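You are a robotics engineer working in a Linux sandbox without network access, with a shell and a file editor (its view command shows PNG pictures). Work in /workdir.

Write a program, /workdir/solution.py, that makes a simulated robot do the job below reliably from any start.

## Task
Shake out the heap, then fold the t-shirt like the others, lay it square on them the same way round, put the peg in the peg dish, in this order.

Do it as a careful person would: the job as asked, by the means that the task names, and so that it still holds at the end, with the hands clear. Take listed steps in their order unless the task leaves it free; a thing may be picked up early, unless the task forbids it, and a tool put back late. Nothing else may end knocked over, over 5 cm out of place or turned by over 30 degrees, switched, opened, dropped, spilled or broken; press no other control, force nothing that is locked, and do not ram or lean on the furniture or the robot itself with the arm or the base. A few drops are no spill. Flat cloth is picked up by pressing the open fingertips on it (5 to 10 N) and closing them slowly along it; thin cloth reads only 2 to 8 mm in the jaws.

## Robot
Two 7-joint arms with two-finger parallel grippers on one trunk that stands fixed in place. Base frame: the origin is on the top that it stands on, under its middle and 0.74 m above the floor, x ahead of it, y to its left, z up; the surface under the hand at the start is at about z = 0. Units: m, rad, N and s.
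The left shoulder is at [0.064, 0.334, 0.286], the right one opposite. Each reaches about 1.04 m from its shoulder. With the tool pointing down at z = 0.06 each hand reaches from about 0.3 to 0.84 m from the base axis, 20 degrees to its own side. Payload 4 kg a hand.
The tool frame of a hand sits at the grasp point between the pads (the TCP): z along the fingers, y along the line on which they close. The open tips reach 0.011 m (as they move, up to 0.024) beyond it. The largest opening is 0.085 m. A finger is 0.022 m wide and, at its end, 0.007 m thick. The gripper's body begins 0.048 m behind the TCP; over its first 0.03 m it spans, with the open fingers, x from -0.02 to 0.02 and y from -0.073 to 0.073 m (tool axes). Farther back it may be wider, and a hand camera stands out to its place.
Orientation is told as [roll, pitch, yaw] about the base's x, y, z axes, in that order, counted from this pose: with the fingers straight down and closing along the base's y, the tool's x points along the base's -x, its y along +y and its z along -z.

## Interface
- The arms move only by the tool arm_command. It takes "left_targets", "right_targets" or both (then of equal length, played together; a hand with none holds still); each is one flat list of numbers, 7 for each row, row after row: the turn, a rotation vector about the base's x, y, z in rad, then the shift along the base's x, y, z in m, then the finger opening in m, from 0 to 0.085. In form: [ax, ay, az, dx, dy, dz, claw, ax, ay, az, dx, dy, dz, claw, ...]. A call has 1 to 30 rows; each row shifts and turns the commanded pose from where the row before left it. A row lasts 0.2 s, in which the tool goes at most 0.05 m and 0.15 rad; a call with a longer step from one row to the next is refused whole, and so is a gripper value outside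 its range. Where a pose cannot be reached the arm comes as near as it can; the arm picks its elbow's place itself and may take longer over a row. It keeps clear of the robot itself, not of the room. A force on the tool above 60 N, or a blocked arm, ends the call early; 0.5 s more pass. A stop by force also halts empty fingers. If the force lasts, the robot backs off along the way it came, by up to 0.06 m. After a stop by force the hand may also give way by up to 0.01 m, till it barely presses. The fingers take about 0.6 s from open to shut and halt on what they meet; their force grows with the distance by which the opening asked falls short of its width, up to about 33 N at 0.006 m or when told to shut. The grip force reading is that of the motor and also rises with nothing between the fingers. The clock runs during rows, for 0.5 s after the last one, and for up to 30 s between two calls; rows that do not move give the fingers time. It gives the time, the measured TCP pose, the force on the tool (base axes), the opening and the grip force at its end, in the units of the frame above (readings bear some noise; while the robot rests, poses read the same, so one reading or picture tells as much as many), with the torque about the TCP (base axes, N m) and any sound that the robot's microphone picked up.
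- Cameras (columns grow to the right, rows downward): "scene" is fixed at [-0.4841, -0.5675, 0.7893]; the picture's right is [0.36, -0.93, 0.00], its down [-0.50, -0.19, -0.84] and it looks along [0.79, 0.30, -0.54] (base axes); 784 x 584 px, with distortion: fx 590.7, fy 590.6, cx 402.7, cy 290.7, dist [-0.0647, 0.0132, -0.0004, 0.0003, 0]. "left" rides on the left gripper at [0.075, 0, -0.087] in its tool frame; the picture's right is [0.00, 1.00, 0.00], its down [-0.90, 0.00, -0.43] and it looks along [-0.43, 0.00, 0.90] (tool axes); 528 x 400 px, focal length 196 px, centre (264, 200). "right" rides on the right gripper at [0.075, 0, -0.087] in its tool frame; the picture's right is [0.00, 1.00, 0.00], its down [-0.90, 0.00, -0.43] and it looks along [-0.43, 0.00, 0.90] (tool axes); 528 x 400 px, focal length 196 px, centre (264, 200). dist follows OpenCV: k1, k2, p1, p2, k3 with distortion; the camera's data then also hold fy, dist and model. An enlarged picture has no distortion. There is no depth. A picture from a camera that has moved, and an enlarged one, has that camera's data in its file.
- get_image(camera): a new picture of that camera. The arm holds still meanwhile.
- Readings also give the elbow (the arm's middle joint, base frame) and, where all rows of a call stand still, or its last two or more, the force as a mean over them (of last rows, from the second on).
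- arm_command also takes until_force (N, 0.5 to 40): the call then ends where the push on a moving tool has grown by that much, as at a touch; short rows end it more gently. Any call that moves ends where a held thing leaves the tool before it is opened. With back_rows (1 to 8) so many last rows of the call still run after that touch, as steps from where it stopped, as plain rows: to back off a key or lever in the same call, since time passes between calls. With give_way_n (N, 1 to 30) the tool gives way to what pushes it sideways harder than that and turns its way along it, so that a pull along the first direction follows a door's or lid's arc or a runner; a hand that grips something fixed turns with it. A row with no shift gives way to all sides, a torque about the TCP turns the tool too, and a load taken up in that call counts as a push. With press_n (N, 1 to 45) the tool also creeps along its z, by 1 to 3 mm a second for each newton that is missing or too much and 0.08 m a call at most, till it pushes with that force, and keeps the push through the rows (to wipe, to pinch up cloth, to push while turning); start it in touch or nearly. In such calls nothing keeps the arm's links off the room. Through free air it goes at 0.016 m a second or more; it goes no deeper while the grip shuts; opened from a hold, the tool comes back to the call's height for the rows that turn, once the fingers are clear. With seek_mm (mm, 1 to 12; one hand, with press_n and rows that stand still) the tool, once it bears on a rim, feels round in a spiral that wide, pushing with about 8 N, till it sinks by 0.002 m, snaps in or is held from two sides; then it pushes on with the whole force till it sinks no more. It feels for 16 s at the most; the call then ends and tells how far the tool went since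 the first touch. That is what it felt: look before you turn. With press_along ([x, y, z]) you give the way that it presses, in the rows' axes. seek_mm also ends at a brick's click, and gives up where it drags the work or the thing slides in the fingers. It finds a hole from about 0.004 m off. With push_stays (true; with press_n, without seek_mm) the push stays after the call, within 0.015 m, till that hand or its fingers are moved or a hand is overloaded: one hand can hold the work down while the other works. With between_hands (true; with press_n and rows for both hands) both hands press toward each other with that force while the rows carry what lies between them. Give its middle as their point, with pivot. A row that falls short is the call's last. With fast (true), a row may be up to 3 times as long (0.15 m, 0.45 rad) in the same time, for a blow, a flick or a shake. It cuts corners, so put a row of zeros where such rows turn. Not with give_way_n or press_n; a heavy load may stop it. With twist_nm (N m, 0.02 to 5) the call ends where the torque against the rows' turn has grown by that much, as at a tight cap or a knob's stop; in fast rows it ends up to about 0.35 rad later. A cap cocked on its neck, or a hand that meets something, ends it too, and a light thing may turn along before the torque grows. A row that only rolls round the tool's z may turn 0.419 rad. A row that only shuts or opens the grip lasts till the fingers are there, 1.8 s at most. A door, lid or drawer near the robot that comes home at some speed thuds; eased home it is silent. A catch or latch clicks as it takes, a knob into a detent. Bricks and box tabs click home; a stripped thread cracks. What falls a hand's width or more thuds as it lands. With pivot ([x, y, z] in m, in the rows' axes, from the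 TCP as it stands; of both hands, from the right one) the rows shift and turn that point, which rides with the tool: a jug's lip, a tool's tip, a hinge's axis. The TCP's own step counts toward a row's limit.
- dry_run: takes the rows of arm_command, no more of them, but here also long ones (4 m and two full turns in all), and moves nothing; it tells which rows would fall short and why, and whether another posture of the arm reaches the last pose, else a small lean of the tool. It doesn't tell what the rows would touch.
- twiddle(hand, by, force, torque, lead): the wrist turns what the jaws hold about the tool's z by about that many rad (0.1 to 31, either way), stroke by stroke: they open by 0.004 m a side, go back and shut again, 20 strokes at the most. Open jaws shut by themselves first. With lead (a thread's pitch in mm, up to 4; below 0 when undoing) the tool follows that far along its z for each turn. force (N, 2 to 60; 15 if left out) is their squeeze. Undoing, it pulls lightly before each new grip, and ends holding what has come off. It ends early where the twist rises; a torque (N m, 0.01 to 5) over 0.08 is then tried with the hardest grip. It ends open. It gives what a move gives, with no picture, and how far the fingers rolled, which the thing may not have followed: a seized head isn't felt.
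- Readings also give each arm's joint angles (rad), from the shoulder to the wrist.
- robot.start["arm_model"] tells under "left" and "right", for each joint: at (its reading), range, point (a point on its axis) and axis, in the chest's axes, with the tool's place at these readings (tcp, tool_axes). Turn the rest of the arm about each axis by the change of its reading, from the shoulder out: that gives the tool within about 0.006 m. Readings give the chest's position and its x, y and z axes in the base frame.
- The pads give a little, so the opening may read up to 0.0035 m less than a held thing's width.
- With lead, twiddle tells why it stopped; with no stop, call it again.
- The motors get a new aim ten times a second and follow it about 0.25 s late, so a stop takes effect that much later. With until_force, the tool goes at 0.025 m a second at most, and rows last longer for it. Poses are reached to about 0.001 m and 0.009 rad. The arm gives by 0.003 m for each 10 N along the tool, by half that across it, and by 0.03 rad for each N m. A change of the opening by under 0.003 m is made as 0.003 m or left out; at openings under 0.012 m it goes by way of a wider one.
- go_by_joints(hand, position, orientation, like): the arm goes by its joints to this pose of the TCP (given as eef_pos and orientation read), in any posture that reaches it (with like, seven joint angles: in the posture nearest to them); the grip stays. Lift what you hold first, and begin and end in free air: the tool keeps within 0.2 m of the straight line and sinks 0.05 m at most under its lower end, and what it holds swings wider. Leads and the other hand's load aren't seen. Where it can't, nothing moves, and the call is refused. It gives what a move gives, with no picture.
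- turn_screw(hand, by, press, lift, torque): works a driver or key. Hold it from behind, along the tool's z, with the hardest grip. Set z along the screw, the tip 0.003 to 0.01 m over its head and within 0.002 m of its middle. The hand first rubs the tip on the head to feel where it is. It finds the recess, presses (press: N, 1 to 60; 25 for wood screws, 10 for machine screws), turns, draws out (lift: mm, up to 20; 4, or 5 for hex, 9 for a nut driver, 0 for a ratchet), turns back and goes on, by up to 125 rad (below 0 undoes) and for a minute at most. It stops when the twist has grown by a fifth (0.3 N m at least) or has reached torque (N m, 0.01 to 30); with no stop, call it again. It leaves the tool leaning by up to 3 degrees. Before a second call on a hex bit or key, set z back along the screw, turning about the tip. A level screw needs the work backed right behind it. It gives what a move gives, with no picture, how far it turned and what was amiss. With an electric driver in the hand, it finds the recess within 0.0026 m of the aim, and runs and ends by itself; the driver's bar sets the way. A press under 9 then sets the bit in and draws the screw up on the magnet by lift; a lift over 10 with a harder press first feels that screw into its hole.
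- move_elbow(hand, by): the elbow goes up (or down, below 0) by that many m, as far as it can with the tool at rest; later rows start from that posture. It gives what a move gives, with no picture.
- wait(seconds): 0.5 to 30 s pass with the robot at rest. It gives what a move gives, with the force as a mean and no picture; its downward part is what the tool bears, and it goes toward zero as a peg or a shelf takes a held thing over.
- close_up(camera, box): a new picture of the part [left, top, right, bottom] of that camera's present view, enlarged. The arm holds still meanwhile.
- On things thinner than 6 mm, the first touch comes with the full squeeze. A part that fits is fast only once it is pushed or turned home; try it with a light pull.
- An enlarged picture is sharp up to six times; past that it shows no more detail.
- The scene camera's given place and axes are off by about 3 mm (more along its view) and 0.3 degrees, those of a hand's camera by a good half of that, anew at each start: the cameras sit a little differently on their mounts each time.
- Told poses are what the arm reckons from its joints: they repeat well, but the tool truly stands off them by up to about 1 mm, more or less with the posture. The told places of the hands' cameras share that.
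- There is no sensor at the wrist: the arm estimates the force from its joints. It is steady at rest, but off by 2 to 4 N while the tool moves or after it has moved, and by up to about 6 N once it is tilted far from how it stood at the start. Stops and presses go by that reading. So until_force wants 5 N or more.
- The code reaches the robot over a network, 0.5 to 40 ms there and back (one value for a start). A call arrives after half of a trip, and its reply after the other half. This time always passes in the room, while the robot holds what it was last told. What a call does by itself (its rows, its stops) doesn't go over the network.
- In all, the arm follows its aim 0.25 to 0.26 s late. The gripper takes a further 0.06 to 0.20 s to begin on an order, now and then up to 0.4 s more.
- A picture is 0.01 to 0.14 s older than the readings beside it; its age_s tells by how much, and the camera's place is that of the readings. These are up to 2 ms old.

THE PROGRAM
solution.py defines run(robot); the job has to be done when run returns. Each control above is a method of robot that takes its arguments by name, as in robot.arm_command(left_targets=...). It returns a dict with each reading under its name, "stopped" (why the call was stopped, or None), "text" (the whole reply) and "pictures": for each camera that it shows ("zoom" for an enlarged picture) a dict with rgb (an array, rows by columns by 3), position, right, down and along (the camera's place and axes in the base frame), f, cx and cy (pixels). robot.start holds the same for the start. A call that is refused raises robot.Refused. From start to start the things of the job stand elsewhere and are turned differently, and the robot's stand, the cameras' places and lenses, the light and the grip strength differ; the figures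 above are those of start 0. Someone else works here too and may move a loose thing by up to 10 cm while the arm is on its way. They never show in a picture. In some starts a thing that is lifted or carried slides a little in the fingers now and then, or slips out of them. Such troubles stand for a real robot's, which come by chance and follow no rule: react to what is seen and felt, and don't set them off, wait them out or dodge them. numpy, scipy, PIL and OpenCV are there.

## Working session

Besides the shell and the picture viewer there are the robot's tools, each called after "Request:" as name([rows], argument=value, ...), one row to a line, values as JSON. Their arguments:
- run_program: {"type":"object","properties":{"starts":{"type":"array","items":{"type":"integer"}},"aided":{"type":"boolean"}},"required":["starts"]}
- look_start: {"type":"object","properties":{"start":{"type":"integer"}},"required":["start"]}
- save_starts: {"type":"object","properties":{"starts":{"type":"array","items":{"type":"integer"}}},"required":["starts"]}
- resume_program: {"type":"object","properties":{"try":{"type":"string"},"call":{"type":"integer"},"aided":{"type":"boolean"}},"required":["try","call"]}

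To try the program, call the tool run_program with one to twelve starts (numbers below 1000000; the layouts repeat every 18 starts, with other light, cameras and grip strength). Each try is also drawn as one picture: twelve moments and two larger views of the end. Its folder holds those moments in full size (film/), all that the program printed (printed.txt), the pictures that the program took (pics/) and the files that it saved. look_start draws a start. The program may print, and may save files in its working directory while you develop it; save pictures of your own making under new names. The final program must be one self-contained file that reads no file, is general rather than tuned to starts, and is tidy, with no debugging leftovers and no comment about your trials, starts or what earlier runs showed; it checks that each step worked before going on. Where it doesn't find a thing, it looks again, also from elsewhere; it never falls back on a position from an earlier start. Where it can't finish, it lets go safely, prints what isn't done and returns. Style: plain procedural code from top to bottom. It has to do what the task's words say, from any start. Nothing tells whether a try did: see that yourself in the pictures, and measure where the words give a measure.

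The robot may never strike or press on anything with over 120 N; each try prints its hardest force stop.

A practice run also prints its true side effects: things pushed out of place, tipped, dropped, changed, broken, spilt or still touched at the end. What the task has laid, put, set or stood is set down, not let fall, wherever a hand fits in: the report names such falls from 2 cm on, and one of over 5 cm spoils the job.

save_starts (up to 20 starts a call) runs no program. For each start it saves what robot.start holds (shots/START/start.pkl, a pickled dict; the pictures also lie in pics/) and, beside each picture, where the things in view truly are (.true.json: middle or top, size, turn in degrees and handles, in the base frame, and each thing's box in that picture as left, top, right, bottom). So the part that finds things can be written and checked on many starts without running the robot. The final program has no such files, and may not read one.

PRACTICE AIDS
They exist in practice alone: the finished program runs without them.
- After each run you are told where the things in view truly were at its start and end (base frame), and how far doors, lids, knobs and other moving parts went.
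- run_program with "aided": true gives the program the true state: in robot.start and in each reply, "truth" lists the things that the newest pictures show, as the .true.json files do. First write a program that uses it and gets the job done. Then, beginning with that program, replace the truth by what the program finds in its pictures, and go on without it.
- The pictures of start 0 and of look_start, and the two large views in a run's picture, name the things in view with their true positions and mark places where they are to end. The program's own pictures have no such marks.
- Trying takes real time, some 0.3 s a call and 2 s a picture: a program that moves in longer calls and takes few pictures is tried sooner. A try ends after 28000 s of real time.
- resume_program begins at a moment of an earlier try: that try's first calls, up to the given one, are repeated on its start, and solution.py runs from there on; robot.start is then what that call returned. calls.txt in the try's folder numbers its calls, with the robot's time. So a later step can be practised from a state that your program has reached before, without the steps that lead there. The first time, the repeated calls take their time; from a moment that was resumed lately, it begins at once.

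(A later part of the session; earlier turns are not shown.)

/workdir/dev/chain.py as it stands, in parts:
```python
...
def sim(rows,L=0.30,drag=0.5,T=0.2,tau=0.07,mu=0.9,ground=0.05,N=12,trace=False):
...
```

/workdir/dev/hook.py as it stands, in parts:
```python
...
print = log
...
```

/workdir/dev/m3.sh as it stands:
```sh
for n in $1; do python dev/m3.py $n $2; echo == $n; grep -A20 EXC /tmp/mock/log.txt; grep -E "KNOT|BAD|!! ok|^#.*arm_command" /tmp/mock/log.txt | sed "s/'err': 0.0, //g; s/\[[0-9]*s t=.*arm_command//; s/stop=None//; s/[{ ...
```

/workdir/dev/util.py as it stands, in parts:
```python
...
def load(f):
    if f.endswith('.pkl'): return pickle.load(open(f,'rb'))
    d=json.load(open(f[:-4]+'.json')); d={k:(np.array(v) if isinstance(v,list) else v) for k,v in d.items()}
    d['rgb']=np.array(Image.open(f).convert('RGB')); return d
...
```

View /workdir/v/a.png

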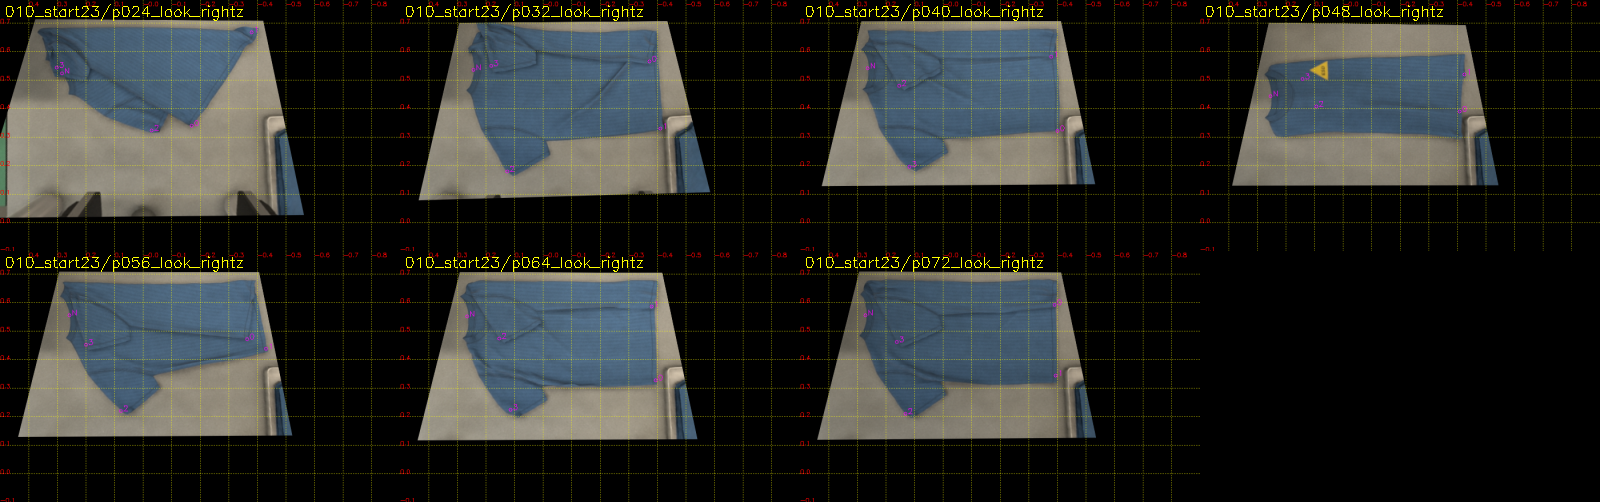

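```bash
cd /workdir && nproc && time bash dev/m3.sh "12 0 6" "lift_folded|lay_on_pile" "lift_folded|lay_on_pile|KNOT|BAD" 2>&1 | cut -c1-190
```

```text
2
== 12
KNOT r [ 0.32 -0. 0.15 1.09 0.21 3.55] [ 1.33 0.77 -0.42 2.49 1.74 1.45 -2.93]
KNOT r [ 0.32 -0. 0.06 0.68 0.03 3.14] [ 0.99 0.75 -0.51 2.28 1.63 0.99 -2.88]
KNOT r [ 0.32 -0. 0.04 0.6 0.03 3.14] [ 0.93 0.79 -0.51 2.26 1.68 0.92 -2.87]
KNOT l [ 0.56 -0. 0.15 0.03 -0.38 0.2 ] [ 0.65 0.73 0.45 1.46 -0.79 1. 3.05]
KNOT l [ 0.56 -0. 0.06 0.09 -0.02 0.16] [ 0.9 0.94 0.61 1.36 -0.58 0.94 2.81]
KNOT l [ 0.56 -0. 0.04 0.06 -0.03 0.16] [ 0.87 0.98 0.58 1.34 -0.6 0.93 2.83]
#19 attempt>lift_folded>pinch rows=13 !! ok dt=4.2 arm=0.127 left room 0.014, j6 0.922, lim 0.009, right room 0.07, j6 0.806, lim 0.093
#20 attempt>lift_folded>pinch rows=9 !! ok dt=2.3 arm=0.142 left room 0.023, j6 0.922, lim 0.217, right room 0.07, j6 0.81, lim 0.112
KNOT r [ 0.32 -0.09 0.16 0.68 -0.1 3.36] [ 1.01 0.38 -0.41 2.36 1.23 0.9 -2.2 ]
KNOT r [ 0.32 -0.21 0.3 0.81 -0.28 3.81] [ 0.9 -0.08 -0.43 2.36 0.91 1.17 -1.18]
KNOT r [ 0.34 -0.34 0.4 0.94 -0.75 4.4 ] [ 0.85 -0.16 -0.33 2.39 1.08 1.53 -0.34]
KNOT l [ 0.55 -0.04 0.16 0.13 -0.07 0.38] [ 1.03 0.83 0.76 1.28 -0.6 1.11 2.51]
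KNOT l [ 0.51 -0.06 0.3 0.1 -0.31 0.83] [ 1.07 0.6 0.85 1.27 -0.72 1.28 2.1 ]
KNOT l [ 0.42 -0.11 0.4 -0.06 -0.71 1.42] [ 1.14 0.39 0.86 1.42 -1.01 1.35 1.56]
#21 attempt>lift_folded rows=10 !! ok dt=2.7 arm=0.169 left room 0.029, j6 0.952, lim 0.253, right room 0.095, j6 0.812, lim 0.153
KNOT r [ 0.3 -0.62 0.4 0. -1.02 4.68] [ 0.5 -0.12 0.55 2.13 1.14 1.32 1.15]
KNOT r [ 0.14 -0.77 0.4 -0.33 -0.91 4.69] [ 0.28 -0.12 1.04 2.05 1.2 1.05 1.72]
KNOT l [ 0.3 -0.38 0.4 -1.09 -1.46 1.69] [ 0.93 1.03 0.2 1.15 -2.04 1.65 1.4 ]
KNOT l [ 0.14 -0.53 0.4 -1.39 -1.43 1.84] [ 1.19 1.35 0.03 0.56 -2.15 1.37 1.02]
#22 attempt>lay_on_pile rows=9 !! ok dt=2.6 arm=0.127 left room 0.026, j6 1.35, lim 0.402, right room 0.176, j6 1.074, lim 0.162
KNOT r [ 0.09 -0.77 0.4 -0.31 -0.73 4.69] [ 0.29 -0.3 1.11 1.95 1.09 1.18 2.01]
KNOT r [ 0.05 -0.77 0.4 -0.3 -0.58 4.68] [ 0.31 -0.39 1.18 1.83 1. 1.29 2.22]
KNOT r [ 0.09 -0.77 0.4 -0.13 -0.5 4.69] [ 0.42 -0.43 1.24 1.72 0.86 1.32 2.27]
KNOT r [ 0.14 -0.77 0.4 0. -0.43 4.69] [ 0.55 -0.47 1.3 1.64 0.77 1.34 2.27]
KNOT r [ 0.09 -0.77 0.39 -0.07 -0.34 4.69] [ 0.57 -0.5 1.38 1.59 0.78 1.45 2.36]
KNOT r [ 0.05 -0.77 0.38 -0.14 -0.27 4.68] [ 0.59 -0.53 1.45 1.55 0.81 1.53 2.44]
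KNOT r [ 0.05 -0.77 0.3 -0.08 -0.08 4.69] [ 0.73 -0.69 1.61 1.57 0.8 1.55 2.41]
KNOT r [ 0.08 -0.77 0.2 -0.06 0.12 4.69] [ 0.93 -0.88 1.78 1.56 0.83 1.54 2.33]
KNOT r [ 0.13 -0.77 0.14 -0.15 0.24 4.69] [ 1.18 -1. 1.92 1.48 0.86 1.59 2.22]
KNOT l [ 0.09 -0.53 0.4 -0.93 -0.97 1.82] [ 1.3 1.12 0.42 0.49 -1.7 1.24 0.47]
KNOT l [ 0.05 -0.53 0.4 -0.51 -0.85 1.83] [ 1.53 0.99 0.69 0.5 -1.38 1.14 0.22]
KNOT l [ 0.09 -0.53 0.4 -0.2 -0.84 1.83] [ 1.6 0.97 0.87 0.48 -1.2 1.1 0.14]
KNOT l [ 0.14 -0.53 0.4 -0.07 -0.85 1.84] [ 1.59 0.98 0.93 0.47 -1.14 1.08 0.15]
KNOT l [ 0.09 -0.53 0.39 -0.22 -0.83 1.84] [ 1.59 0.99 0.86 0.48 -1.21 1.11 0.14]
KNOT l [ 0.05 -0.53 0.38 -0.48 -0.81 1.84] [ 1.53 1.02 0.72 0.47 -1.35 1.16 0.17]
KNOT l [ 0.05 -0.53 0.3 -0.6 -0.72 1.84] [ 1.47 1.13 0.63 0.46 -1.42 1.2 0.24]
KNOT l [ 0.08 -0.53 0.2 -0.32 -0.61 1.83] [ 1.55 1.21 0.78 0.48 -1.26 1.14 0.21]
KNOT l [ 0.13 -0.53 0.14 -0.22 -0.58 1.84] [ 1.53 1.28 0.81 0.48 -1.23 1.08 0.24]
#23 attempt>lay_on_pile rows=12 !! BAD dt=2.9 arm=0.115 left room 0.079, j6 1.078, lim 0.702, right room 0.035, j6 1.085, lim 0.467
KNOT r [ 0.15 -0.77 0.1 -0.18 0.24 4.68] [ 1.24 -1.06 2.01 1.51 0.9 1.51 2.17]
KNOT r [ 0.18 -0.77 0.08 -0.26 0.24 4.68] [ 1.38 -1.1 2.06 1.46 0.93 1.53 2.09]
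KNOT l [ 0.15 -0.53 0.1 -0.22 -0.58 1.84] [ 1.51 1.31 0.78 0.5 -1.24 1.05 0.3 ]
KNOT l [ 0.18 -0.53 0.08 -0.14 -0.58 1.84] [ 1.51 1.34 0.82 0.51 -1.21 1. 0.31]
#24 attempt>lay_on_pile rows=4 !! ok dt=1.3 arm=0.140 left room 0.137, j6 1.003, lim 0.859, right room 0.033, j6 1.509, lim 0.488
#25 attempt>lay_on_pile>smooth_out rows=7 !! ok dt=1.9 arm=0.141 left room 0.124, j6 1.003, lim 0.835, right room 0.031, j6 1.533, lim 0.401
== 0
KNOT r [ 0.37 -0.01 0.15 0.9 0.15 3.31] [ 1.23 0.52 -0.16 2.4 1.88 0.91 -2.92]
KNOT r [ 0.37 -0.01 0.06 0.7 0.03 3.14] [ 1.12 0.71 -0.15 2.26 1.74 0.75 -2.89]
KNOT r [ 0.37 -0.01 0.04 0.64 0.03 3.14] [ 1.08 0.75 -0.15 2.24 1.78 0.69 -2.9 ]
KNOT l [ 0.61 -0.01 0.15 -0.08 -0.32 1.56] [ 0.53 0.9 0.33 1.07 -0.63 1.24 1.48]
KNOT l [ 0.61 -0.01 0.06 0.09 0.02 0.18] [ 0.68 0.98 0.24 1.11 -0.16 1. 2.49]
KNOT l [ 0.61 -0.01 0.04 0.04 0.02 0.17] [ 0.66 1.04 0.22 1.06 -0.17 1.03 2.51]
#18 attempt>lift_folded>pinch rows=13 !! ok dt=4.4 arm=0.130 left room 0.02, j6 1.002, lim 0.539, right room 0.071, j6 0.655, lim 0.088
#19 attempt>lift_folded>pinch rows=9 !! ok dt=2.3 arm=0.218 left room 0.023, j6 1.008, lim 0.539, right room 0.071, j6 0.662, lim 0.088
KNOT r [ 0.36 -0.09 0.16 0.72 -0.09 3.36] [ 1.14 0.37 -0.08 2.36 1.34 0.75 -2.17]
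KNOT r [ 0.37 -0.21 0.3 0.82 -0.25 3.81] [ 1.06 -0.08 -0.08 2.36 1.03 1.05 -1.11]
KNOT r [ 0.34 -0.34 0.4 0.91 -0.68 4.4 ] [ 1.08 -0.24 -0.09 2.36 1.06 1.53 -0.27]
KNOT l [ 0.6 -0.04 0.16 0.12 -0.02 0.39] [ 0.76 0.87 0.31 1.02 -0.2 1.17 2.25]
KNOT l [ 0.55 -0.06 0.3 0.15 -0.17 0.85] [ 0.83 0.65 0.39 1.01 -0.32 1.31 1.81]
KNOT l [ 0.42 -0.11 0.4 -0.06 -0.46 1.43] [ 0.92 0.43 0.4 1.14 -0.59 1.42 1.19]
#20 attempt>lift_folded rows=10 !! ok dt=2.7 arm=0.228 left room 0.029, j6 1.034, lim 0.567, right room 0.096, j6 0.66, lim 0.156
KNOT r [ 0.3 -0.63 0.4 0.16 -0.73 4.69] [ 1.04 -0.52 0.85 2.01 1.13 1.57 1.23]
KNOT r [ 0.14 -0.78 0.4 0.28 -0.19 4.69] [ 0.89 -1.04 0.89 1.42 1.07 1.89 2.02]
KNOT l [ 0.3 -0.39 0.4 -0.04 -0.75 1.73] [ 1.28 0.64 0.36 0.95 -0.73 1. 0.59]
KNOT l [ 0.14 -0.54 0.4 -0.11 -0.97 1.73] [ 1.52 0.83 0.35 0.76 -0.78 0.72 0.37]
#21 attempt>lay_on_pile rows=9 !! ok dt=2.5 arm=0.180 left room 0.191, j6 0.73, lim 0.662, right room 0.125, j6 1.496, lim 0.14
KNOT r [ 0.09 -0.78 0.4 0.14 -0.36 4.69] [ 0.77 -1.03 0.84 1.6 1.19 1.89 2.03]
KNOT r [ 0.05 -0.78 0.4 0.04 -0.45 4.68] [ 0.68 -1.03 0.81 1.68 1.26 1.9 2.07]
KNOT r [ 0.09 -0.78 0.4 0.07 -0.41 4.69] [ 0.78 -1. 0.86 1.64 1.22 1.88 2. ]
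KNOT r [ 0.14 -0.78 0.4 0.13 -0.4 4.69] [ 0.86 -0.99 0.88 1.63 1.2 1.84 1.93]
KNOT r [ 0.09 -0.78 0.39 0.05 -0.41 4.69] [ 0.78 -1. 0.88 1.67 1.23 1.88 1.99]
KNOT r [ 0.05 -0.78 0.38 -0. -0.43 4.68] [ 0.7 -1.03 0.86 1.72 1.27 1.9 2.04]
KNOT r [ 0.05 -0.78 0.3 0.01 -0.25 4.69] [ 0.75 -1.15 1. 1.73 1.25 1.9 2.04]
KNOT r [ 0.08 -0.78 0.2 0.06 0.02 4.69] [ 0.88 -1.32 1.18 1.65 1.22 1.89 2.04]
KNOT r [ 0.13 -0.78 0.14 0.15 0.24 4.69] [ 1. -1.46 1.27 1.51 1.18 1.88 2.06]
KNOT l [ 0.09 -0.54 0.4 -0.11 -0.9 1.73] [ 1.6 0.86 0.44 0.64 -0.71 0.84 0.21]
KNOT l [ 0.05 -0.54 0.4 -0.13 -0.85 1.72] [ 1.65 0.9 0.48 0.54 -0.67 0.94 0.09]
KNOT l [ 0.09 -0.54 0.4 -0.01 -0.84 1.73] [ 1.64 0.91 0.54 0.5 -0.61 0.96 0.07]
KNOT l [ 0.14 -0.54 0.4 0.06 -0.84 1.73] [ 1.59 0.92 0.56 0.49 -0.6 0.95 0.11]
KNOT l [ 0.09 -0.54 0.39 -0.05 -0.82 1.73] [ 1.61 0.93 0.51 0.49 -0.64 0.98 0.09]
KNOT l [ 0.05 -0.54 0.38 -0.21 -0.81 1.72] [ 1.59 0.94 0.42 0.49 -0.72 1. 0.11]
KNOT l [ 0.05 -0.54 0.3 -0.47 -0.72 1.73] [ 1.44 1.06 0.24 0.49 -0.9 1.05 0.25]
KNOT l [ 0.08 -0.54 0.2 -0.3 -0.62 1.73] [ 1.49 1.15 0.33 0.5 -0.8 1.01 0.24]
KNOT l [ 0.13 -0.54 0.14 -0.07 -0.57 1.73] [ 1.54 1.21 0.47 0.5 -0.68 0.94 0.18]
#22 attempt>lay_on_pile rows=9 !! BAD dt=2.3 arm=0.118 left room 0.198, j6 0.766, lim 0.979, right room 0.039, j6 1.842, lim 0.137
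KNOT r [ 0.24 -0.78 0.1 0. 0.25 4.69] [ 1.3 -1.46 1.4 1.43 1.24 1.84 1.89]
KNOT r [ 0.27 -0.78 0.08 -0.14 0.25 4.69] [ 1.46 -1.46 1.5 1.33 1.28 1.88 1.85]
KNOT l [ 0.24 -0.54 0.1 0.11 -0.59 1.73] [ 1.47 1.28 0.53 0.49 -0.64 0.84 0.25]
KNOT l [ 0.27 -0.54 0.08 0.16 -0.6 1.73] [ 1.44 1.32 0.54 0.49 -0.63 0.78 0.27]
#23 attempt>lay_on_pile rows=6 !! ok dt=1.7 arm=0.129 left room 0.139, j6 0.787, lim 0.881, right room 0.031, j6 1.838, lim 0.158
#24 attempt>lay_on_pile>smooth_out rows=7 !! ok dt=1.9 arm=0.151 left room 0.138, j6 0.787, lim 0.845, right room 0.029, j6 1.882, lim 0.096
== 6
KNOT r [0.37 0.1 0.15 1.17 0.3 3.48] [ 1.59 0.83 0.13 2.19 1.89 1.09 -2.97]
KNOT r [0.37 0.1 0.06 0.91 0.03 3.14] [ 1.44 0.89 0.03 1.93 1.5 0.86 -2.77]
KNOT r [0.37 0.1 0.04 0.8 0.03 3.14] [ 1.37 0.9 0.01 1.92 1.48 0.77 -2.72]
KNOT l [ 0.61 0.1 0.15 -0.18 -0.42 1.38] [ 0.32 0.89 0.34 1.14 -0.71 1.38 1.91]
KNOT l [ 0.61 0.1 0.06 -0.05 -0.05 0.16] [ 0.48 0.95 0.25 1.2 -0.3 1.07 2.81]
KNOT l [ 0.61 0.1 0.04 -0.14 -0.05 0.15] [ 0.44 1.04 0.23 1.09 -0.32 1.16 2.82]
#18 attempt>lift_folded>pinch rows=13 !! BAD dt=4.4 arm=0.109 left room 0.014, j6 1.068, lim 0.223, right room 0.066, j6 0.751, lim 0.135
#19 attempt>lift_folded>pinch rows=9 !! ok dt=2.3 arm=0.216 left room 0.029, j6 1.135, lim 0.223, right room 0.066, j6 0.751, lim 0.294
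KNOT r [ 0.36 0.02 0.16 0.75 -0.03 3.36] [ 1.27 0.5 -0.05 2.09 1.22 0.81 -2.09]
KNOT r [ 0.37 -0.1 0.3 0.8 -0.08 3.81] [ 1.15 0.03 -0.09 2.2 1. 0.98 -1.19]
KNOT r [ 0.34 -0.23 0.4 0.98 -0.27 4.4 ] [ 1.2 -0.29 -0.13 2.27 1.01 1.36 -0.4 ]
KNOT l [ 0.6 0.07 0.16 -0.04 -0.05 0.37] [ 0.57 0.83 0.32 1.11 -0.32 1.27 2.52]
KNOT l [ 0.55 0.05 0.3 0.03 -0.17 0.83] [ 0.67 0.58 0.43 1.14 -0.39 1.39 2.06]
KNOT l [ 0.42 -0. 0.4 -0.15 -0.49 1.41] [ 0.75 0.33 0.46 1.32 -0.65 1.53 1.44]
#20 attempt>lift_folded rows=10 !! ok dt=2.6 arm=0.223 left room 0.033, j6 1.158, lim 0.257, right room 0.091, j6 0.756, lim 0.265
KNOT r [ 0.3 -0.52 0.4 0.07 -0.82 4.69] [ 1.06 -0.26 0.66 2.03 0.92 1.66 1.03]
KNOT r [ 0.14 -0.67 0.4 0.69 -0.35 4.67] [ 0.85 -1.39 0.25 1.93 1.07 1.92 1.51]
KNOT l [ 0.3 -0.28 0.4 0.45 -1.14 1.2 ] [ 0.99 0.22 -0.26 1.84 -1.96 -0.08 2.71]
KNOT l [ 0.14 -0.43 0.4 0.09 -0.88 1.31] [ 1.07 0.61 -0.75 1.22 -2.36 -0.64 3. ]
#21 attempt>lay_on_pile rows=9 !! BAD dt=4.2 arm=0.162 left room 0.19, j6 -0.639, lim -0.004, right room 0.123, j6 1.371, lim 0.125
KNOT r [ 0.09 -0.67 0.4 1.05 -0.3 4.65] [ 0.78 -1.7 0.09 1.92 1.02 1.86 1.63]
KNOT r [ 0.05 -0.67 0.4 0.73 -0.99 4.64] [ 0.6 -1.62 -0.08 2.35 1.26 1.85 1.66]
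KNOT r [ 0.09 -0.67 0.4 0.51 -0.93 4.71] [ 0.65 -1.32 0.11 2.36 1.27 1.87 1.51]
KNOT r [ 0.14 -0.67 0.4 0.4 -0.33 4.68] [ 0.85 -1.18 0.45 1.84 1.03 1.97 1.57]
KNOT r [ 0.09 -0.67 0.39 0.87 -0.02 4.65] [ 0.77 -1.56 0.33 1.7 0.88 1.94 1.67]
KNOT r [ 0.05 -0.67 0.38 1.05 -0.23 4.64] [ 0.66 -1.74 0.18 1.82 0.93 1.88 1.77]
KNOT r [ 0.05 -0.67 0.3 1. -0.83 4.64] [ 0.56 -2.08 -0.01 2.36 1.19 1.76 1.92]
KNOT r [ 0.08 -0.67 0.2 0.73 -0.49 4.65] [ 0.65 -2.01 0.26 2.37 1.24 1.94 1.79]
KNOT r [ 0.13 -0.67 0.14 0.68 -0.32 4.65] [ 0.79 -2.08 0.43 2.39 1.36 1.98 1.71]
KNOT l [ 0.09 -0.43 0.4 -0.05 -1.22 1.3 ] [ 1.48 0.49 0.03 1.57 -2.31 0.21 2.58]
KNOT l [ 0.05 -0.43 0.4 -0.26 -1.32 1.32] [ 1.51 0.54 0.06 1.65 -2.45 0.49 2.6 ]
KNOT l [ 0.09 -0.43 0.4 0.04 -1.15 1.44] [ 1.53 0.49 0.02 1.52 -2.36 0.04 2.53]
KNOT l [ 0.14 -0.43 0.4 0.04 -1.17 1.32] [ 1.35 0.51 -0.12 1.52 -2.23 0.07 2.6 ]
KNOT l [ 0.09 -0.43 0.39 -0.1 -1.13 1.31] [ 1.16 0.55 -0.45 1.51 -2.17 -0.01 2.59]
KNOT l [ 0.05 -0.43 0.38 -0.53 -1.23 1.28] [ 0.89 0.74 -0.78 1.57 -2.06 0.31 2.56]
KNOT l [ 0.05 -0.43 0.3 0.26 -0.82 1.37] [ 1.57 0.67 -0.27 1.31 -2.11 -0.59 2.48]
KNOT l [ 0.08 -0.43 0.2 -0.88 -1.02 1.59] [ 0.61 1.68 -1.66 1.36 -2.28 -0.41 3.27]
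KNOT l [ 0.13 -0.43 0.14 -0.22 -0.78 1.55] [ 0.9 1.06 -0.88 1.39 -2.1 -0.28 2.66]
#22 attempt>lay_on_pile rows=24 !! BAD dt=6.6 arm=0.038 left room 0.091, j6 -0.678, lim -0.004, right room 0.05, j6 1.77, lim 0.051
KNOT r [ 0.25 -0.67 0.1 0.62 -0.06 4.62] [ 1.12 -2.08 0.66 2.27 1.54 1.96 1.47]
KNOT r [ 0.28 -0.67 0.08 0.58 -0.03 4.65] [ 1.2 -2.09 0.72 2.24 1.62 1.95 1.48]
KNOT l [ 0.25 -0.43 0.1 -0.69 -1.52 1.54] [ 0.52 1.77 -1.13 1.17 -1.1 0.61 2.36]
KNOT l [ 0.28 -0.43 0.08 -0.62 -1.32 1.54] [ 0.56 1.61 -0.97 1.13 -1.05 0.57 2.1 ]
#23 attempt>lay_on_pile rows=7 !! BAD dt=2.0 arm=0.117 left room 0.043, j6 -0.608, lim 0.424, right room 0.043, j6 1.955, lim 0.053
#24 attempt>lay_on_pile>smooth_out rows=7 !! ok dt=1.9 arm=0.237 left room 0.062, j6 0.559, lim 0.59, right room 0.043, j6 1.927, lim 0.085
real	0m7.865s
user	0m10.665s
sys	0m0.191s
```

```bash
cd /workdir && python - <<'E'
import json,glob
for n in range(18):
    T=json.load(open(glob.glob(f'shots/{n}/pics/*scene.true.json')[0] if glob.glob(f'shots/{n}/pics/*scene.true.json') else glob.glob(f'shots/{n}/*scene*.true.json')[0]))
    T=T if isinstance(T,list) else T.get('things',T)
    if n==0: print(json.dumps(T)[:1800])
    print(n,' | '.join(f"{t['name'][:10]} {[round(v,3) for v in t.get('middle',t.get('top'))[:2]]} {t.get('turn')}" for t in T if any(k in t['name'] for k in ('peg','tray','folded'))))
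E
```

```text
[{"name": "blue work t-shirt", "centre": [0.169, -0.135, 0.041], "corners": [[0.07, -0.071, 0.008], [0.093, -0.264, 0.009], [0.271, -0.205, 0.009], [0.234, -0.051, 0.06]], "top_z": 0.132, "own_corners": [[0.074, -0.147, 0.009], [0.177, -0.113, 0.001], [0.082, -0.242, 0.008], [0.095, -0.071, 0.001]], "lies_open": 0.12, "neck": [0.275, -0.169, 0.004], "box": [240, 350, 353, 482]}, {"name": "peg", "centre": [0.498, -0.551, 0.009], "size": [0.014, 0.08, 0.018], "yaw": 123.0, "tilt": 0, "foot_top_z": [0.0, 0.018], "box": [556, 356, 580, 388]}, {"name": "peg dish", "top": [0.485, -0.714, 0.004], "size": [0.119, 0.099], "yaw": -112.0}, {"name": "peg dish", "centre": [0.485, -0.714, 0.015], "size": [0.125, 0.105, 0.03], "yaw": -112.0, "tilt": 0, "foot_top_z": [0.0, 0.03], "box": [611, 362, 693, 425]}, {"name": "laundry tote", "centre": [0.517, 0.355, 0.423], "size": [0.31, 0.24, 0.085], "yaw": -95.0, "tilt": 0, "foot_top_z": [0.38, 0.465], "box": [98, 82, 262, 166]}, {"name": "folded work t-shirt", "centre": [0.164, -0.662, 0.033], "size": [0.286, 0.372, 0.02], "yaw": -92.0, "tilt": 0, "foot_top_z": [0.024, 0.043], "box": [498, 418, 711, 599]}, {"name": "folded work t-shirt", "centre": [0.178, -0.662, 0.013], "size": [0.286, 0.372, 0.02], "yaw": -93.0, "tilt": 0, "foot_top_z": [0.0, 0.026], "box": [492, 449, 545, 599]}, {"name": "shirt tray", "centre": [0.169, -0.661, 0.013], "size": [0.335, 0.4, 0.026], "yaw": -92.0, "tilt": 0, "foot_top_z": [0.0, 0.026], "box": [467, 399, 731, 599]}]Traceback (most recent call last):
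  File "<stdin>", line 6, in <module>
  File "<stdin>", line 6, in <genexpr>
TypeError: 'NoneType' object is not subscriptable
```

```bash
cd /workdir && python - <<'E'
import json,glob
for n in range(18):
    f=glob.glob(f'shots/{n}/**/*scene*.true.json',recursive=True)[0]
    T=json.load(open(f))
    print(n,' | '.join(f"{t['name'][:6]} {t['centre'][:2]} {t.get('yaw')}" for t in T if 'centre' in t and any(k in t['name'] for k in ('peg','tray','folded'))))
E
```

```text
0 
1 
2 
3 
4 
5 
6 
7 
8 
9 
10 
11 
12 
13 
14 
15 
16 
17 
```

```bash
cd /workdir && python - <<'E'
import json,glob
for n in range(18):
    f=glob.glob(f'shots/{n}/**/*scene*.true.json',recursive=True)[0]
    T=json.load(open(f)); T=T if isinstance(T,list) else T['things']
    print(n,' | '.join(f"{t['name'][:6]} {t['centre'][:2]} {t.get('yaw')}" for t in T if 'centre' in t and any(k in t['name'] for k in ('peg','tray','folded'))))
E
```

```text
0 peg [0.498, -0.551] 123.0 | peg di [0.485, -0.714] -112.0 | folded [0.164, -0.662] -92.0 | folded [0.178, -0.662] -93.0 | shirt  [0.169, -0.661] -92.0
1 peg [0.437, -0.465] -126.0 | peg di [0.523, -0.579] -96.0 | folded [0.165, -0.577] -91.0 | folded [0.18, -0.575] -92.0 | shirt  [0.171, -0.575] -91.0
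2 peg [0.519, -0.539] 91.0 | peg di [0.479, -0.676] -89.0 | folded [0.174, -0.626] -86.0 | folded [0.187, -0.618] -88.0 | shirt  [0.179, -0.623] -87.0
3 peg [0.474, -0.558] 62.0 | folded [0.185, -0.677] -92.0 | folded [0.2, -0.676] -93.0 | shirt  [0.19, -0.675] -92.0
4 peg [0.454, -0.552] 110.0 | peg di [0.487, -0.705] -72.0 | folded [0.169, -0.662] -87.0 | folded [0.182, -0.656] -89.0 | shirt  [0.174, -0.66] -88.0
5 peg [0.449, -0.557] -61.0 | peg di [0.498, -0.689] -61.0 | folded [0.175, -0.601] -86.0
6 peg [0.458, -0.476] 65.0 | peg di [0.519, -0.608] -118.0 | folded [0.167, -0.575] -92.0 | folded [0.182, -0.576] -94.0 | shirt  [0.173, -0.574] -93.0
7 peg [0.479, -0.597] 57.0 | peg di [0.473, -0.729] -102.0 | folded [0.163, -0.654] -92.0 | folded [0.178, -0.653] -93.0 | shirt  [0.169, -0.652] -92.0
8 peg [0.44, -0.496] 38.0 | peg di [0.493, -0.633] -104.0 | folded [0.173, -0.568] -86.0 | folded [0.186, -0.56] -88.0 | shirt  [0.178, -0.565] -87.0
9 peg [0.39, -0.601] -71.0 | peg di [0.388, -0.71] -15.0
10 peg [0.393, -0.562] 100.0 | peg di [0.378, -0.672] 91.0
11 peg [0.467, -0.577] 11.0 | folded [0.18, -0.652] -89.0 | peg di [0.522, -0.74] -97.0 | folded [0.195, -0.649] -91.0 | shirt  [0.185, -0.65] -90.0
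12 peg [0.38, -0.563] -100.0 | peg di [0.41, -0.684] -106.0
13 peg [0.498, -0.503] -140.0 | peg di [0.526, -0.667] -92.0 | folded [0.174, -0.602] -87.0 | folded [0.187, -0.596] -89.0 | shirt  [0.179, -0.6] -88.0
14 peg [0.371, -0.553] 177.0 | peg di [0.423, -0.708] -90.0 | folded [0.117, -0.65] -88.0 | folded [0.131, -0.645] -90.0 | shirt  [0.122, -0.648] -89.0
15 peg [0.46, -0.55] -90.0 | peg di [0.481, -0.673] -90.0 | folded [0.163, -0.599] -91.0 | folded [0.178, -0.599] -93.0 | shirt  [0.168, -0.597] -92.0
16 peg [0.361, -0.555] -79.0 | peg di [0.409, -0.684] -151.0
17 peg [0.381, -0.56] -111.0 | peg di [0.41, -0.71] -15.0
```

```bash
cd /workdir && cat dev/opt.py; cat > /tmp/sw.py <<'E'
import sys; sys.path.insert(0,'/workdir/dev')
from chain import *
np.set_printoptions(precision=3,suppress=True,linewidth=200)
def seq(xs,drop): return [(x,0.39) for x in xs]+drop
D1=[(0,.33),(.03,.21),(.09,.15),(.14,.12)]
D2=[(0,.28),(.05,.17),(.11,.13),(.14,.12)]
c={'cast':seq([.16]*7+[.08,0],D1),'castb':seq([.16]*7+[.08,0],D2),
 'p2':seq([0]*5+[.08,.16,.08,0],D1),'p2b':seq([0]*5+[.08,.16,.08,0],D2),
 'p2h':seq([0]*4+[.08,.16,.16,.08,0],D1),'p2hb':seq([0]*4+[.08,.16,.16,.08,0],D2),
 'p3':seq([.16]*2+[.08,0,0,.08,.16,.08,0],D1),'p3b':seq([.16]*2+[.08,0,0,.08,.16,.08,0],D2),
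 'p3h':seq([.16]*2+[.08,0,.08,.16,.16,.08,0],D1),'p3hb':seq([.16]*2+[.08,0,.08,.16,.16,.08,0],D2)}
for drag in (0.3,2,5):
  for T in (0.2,0.23):
    P,tr=sim(list(c.values()),drag=drag,T=T,trace=True,L=0.31)
    print(drag,T,{k:round(float(p[-1,0]),3) for k,p in zip(c,P)}, tr[:,:,-1,0].min(0)[::2])
E
python /tmp/sw.py
```

```text
import sys; sys.path.insert(0,'/workdir/dev')
from chain import *
np.set_printoptions(precision=3,suppress=True,linewidth=200)
rng=np.random.default_rng(0)
x0=np.array([.08,.04,0,.04,.08,.04,0,0,.02,.06,.1]); z0=np.array([.39]*7+[.33,.21,.15,.13])
m=np.r_[x0,z0[5:-1]]; sd=np.r_[[0.015]*11,[0.02]*5]
def rows(v):
    x=np.clip(v[:,:11],0,0.1); x[:,-1]=0.1; z=np.c_[np.full((len(v),5),0.39),np.minimum(v[:,11:],0.39),np.full(len(v),0.13)]
    return np.stack([x,z],-1)
for it in range(16):
    v=m+sd*rng.standard_normal((120,len(m))); v[0]=m; R=rows(v); d=abs(np.diff(R,axis=1))
    res=[sim(R,L=L,drag=dr,T=T,N=8) for L,dr,T in ((0.29,0.3,0.21),(0.31,1.5,0.2),(0.30,0.6,0.2))]
    tip=np.array([P[:,-1,0] for P in res]); fold=np.array([P[:,-1,0]-P[:,:,0].min(1) for P in res])
    cost=tip.max(0)+3*fold.max(0)+3*np.maximum(d[...,0]-0.055,0).sum(1)+3*np.maximum(d[...,1]-0.125,0).sum(1)+0.03*d[...,0].sum(1)
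    b=np.argsort(cost)[:14]; m=v[b].mean(0); sd=0.7*v[b].std(0)+0.3*sd
    print(it,cost[b[0]],tip[:,b[0]],R[b[0]].T,flush=True)
0.3 0.2 {'cast': -0.082, 'castb': -0.032, 'p2': -0.094, 'p2b': 0.009, 'p2h': -0.147, 'p2hb': -0.145, 'p3': -0.144, 'p3b': -0.087, 'p3h': -0.145, 'p3hb': -0.147} [-0.082 -0.131 -0.214 -0.247 -0.264]
0.3 0.23 {'cast': -0.097, 'castb': -0.044, 'p2': -0.148, 'p2b': -0.096, 'p2h': -0.128, 'p2hb': -0.141, 'p3': -0.135, 'p3b': -0.146, 'p3h': -0.113, 'p3hb': -0.144} [-0.103 -0.203 -0.164 -0.226 -0.222]
2 0.2 {'cast': -0.017, 'castb': 0.018, 'p2': 0.007, 'p2b': 0.06, 'p2h': -0.077, 'p2hb': 0.009, 'p3': 0.01, 'p3b': 0.059, 'p3h': -0.097, 'p3hb': 0.01} [-0.019  0.    -0.078 -0.085 -0.098]
2 0.23 {'cast': -0.04, 'castb': 0.008, 'p2': -0.043, 'p2b': 0.01, 'p2h': -0.092, 'p2hb': -0.042, 'p3': -0.096, 'p3b': 0.009, 'p3h': -0.114, 'p3hb': -0.097} [-0.041 -0.059 -0.093 -0.107 -0.117]
5 0.2 {'cast': 0.03, 'castb': 0.069, 'p2': 0.059, 'p2b': 0.111, 'p2h': 0.034, 'p2hb': 0.09, 'p3': 0.059, 'p3b': 0.112, 'p3h': 0.06, 'p3hb': 0.071} [ 0.029  0.     0.    -0.037 -0.015]
5 0.23 {'cast': 0.018, 'castb': 0.045, 'p2': 0.028, 'p2b': 0.066, 'p2h': 0.012, 'p2hb': 0.04, 'p3': 0.028, 'p3b': 0.066, 'p3h': 0.01, 'p3hb': 0.04} [ 0.016  0.     0.    -0.035 -0.016]
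```

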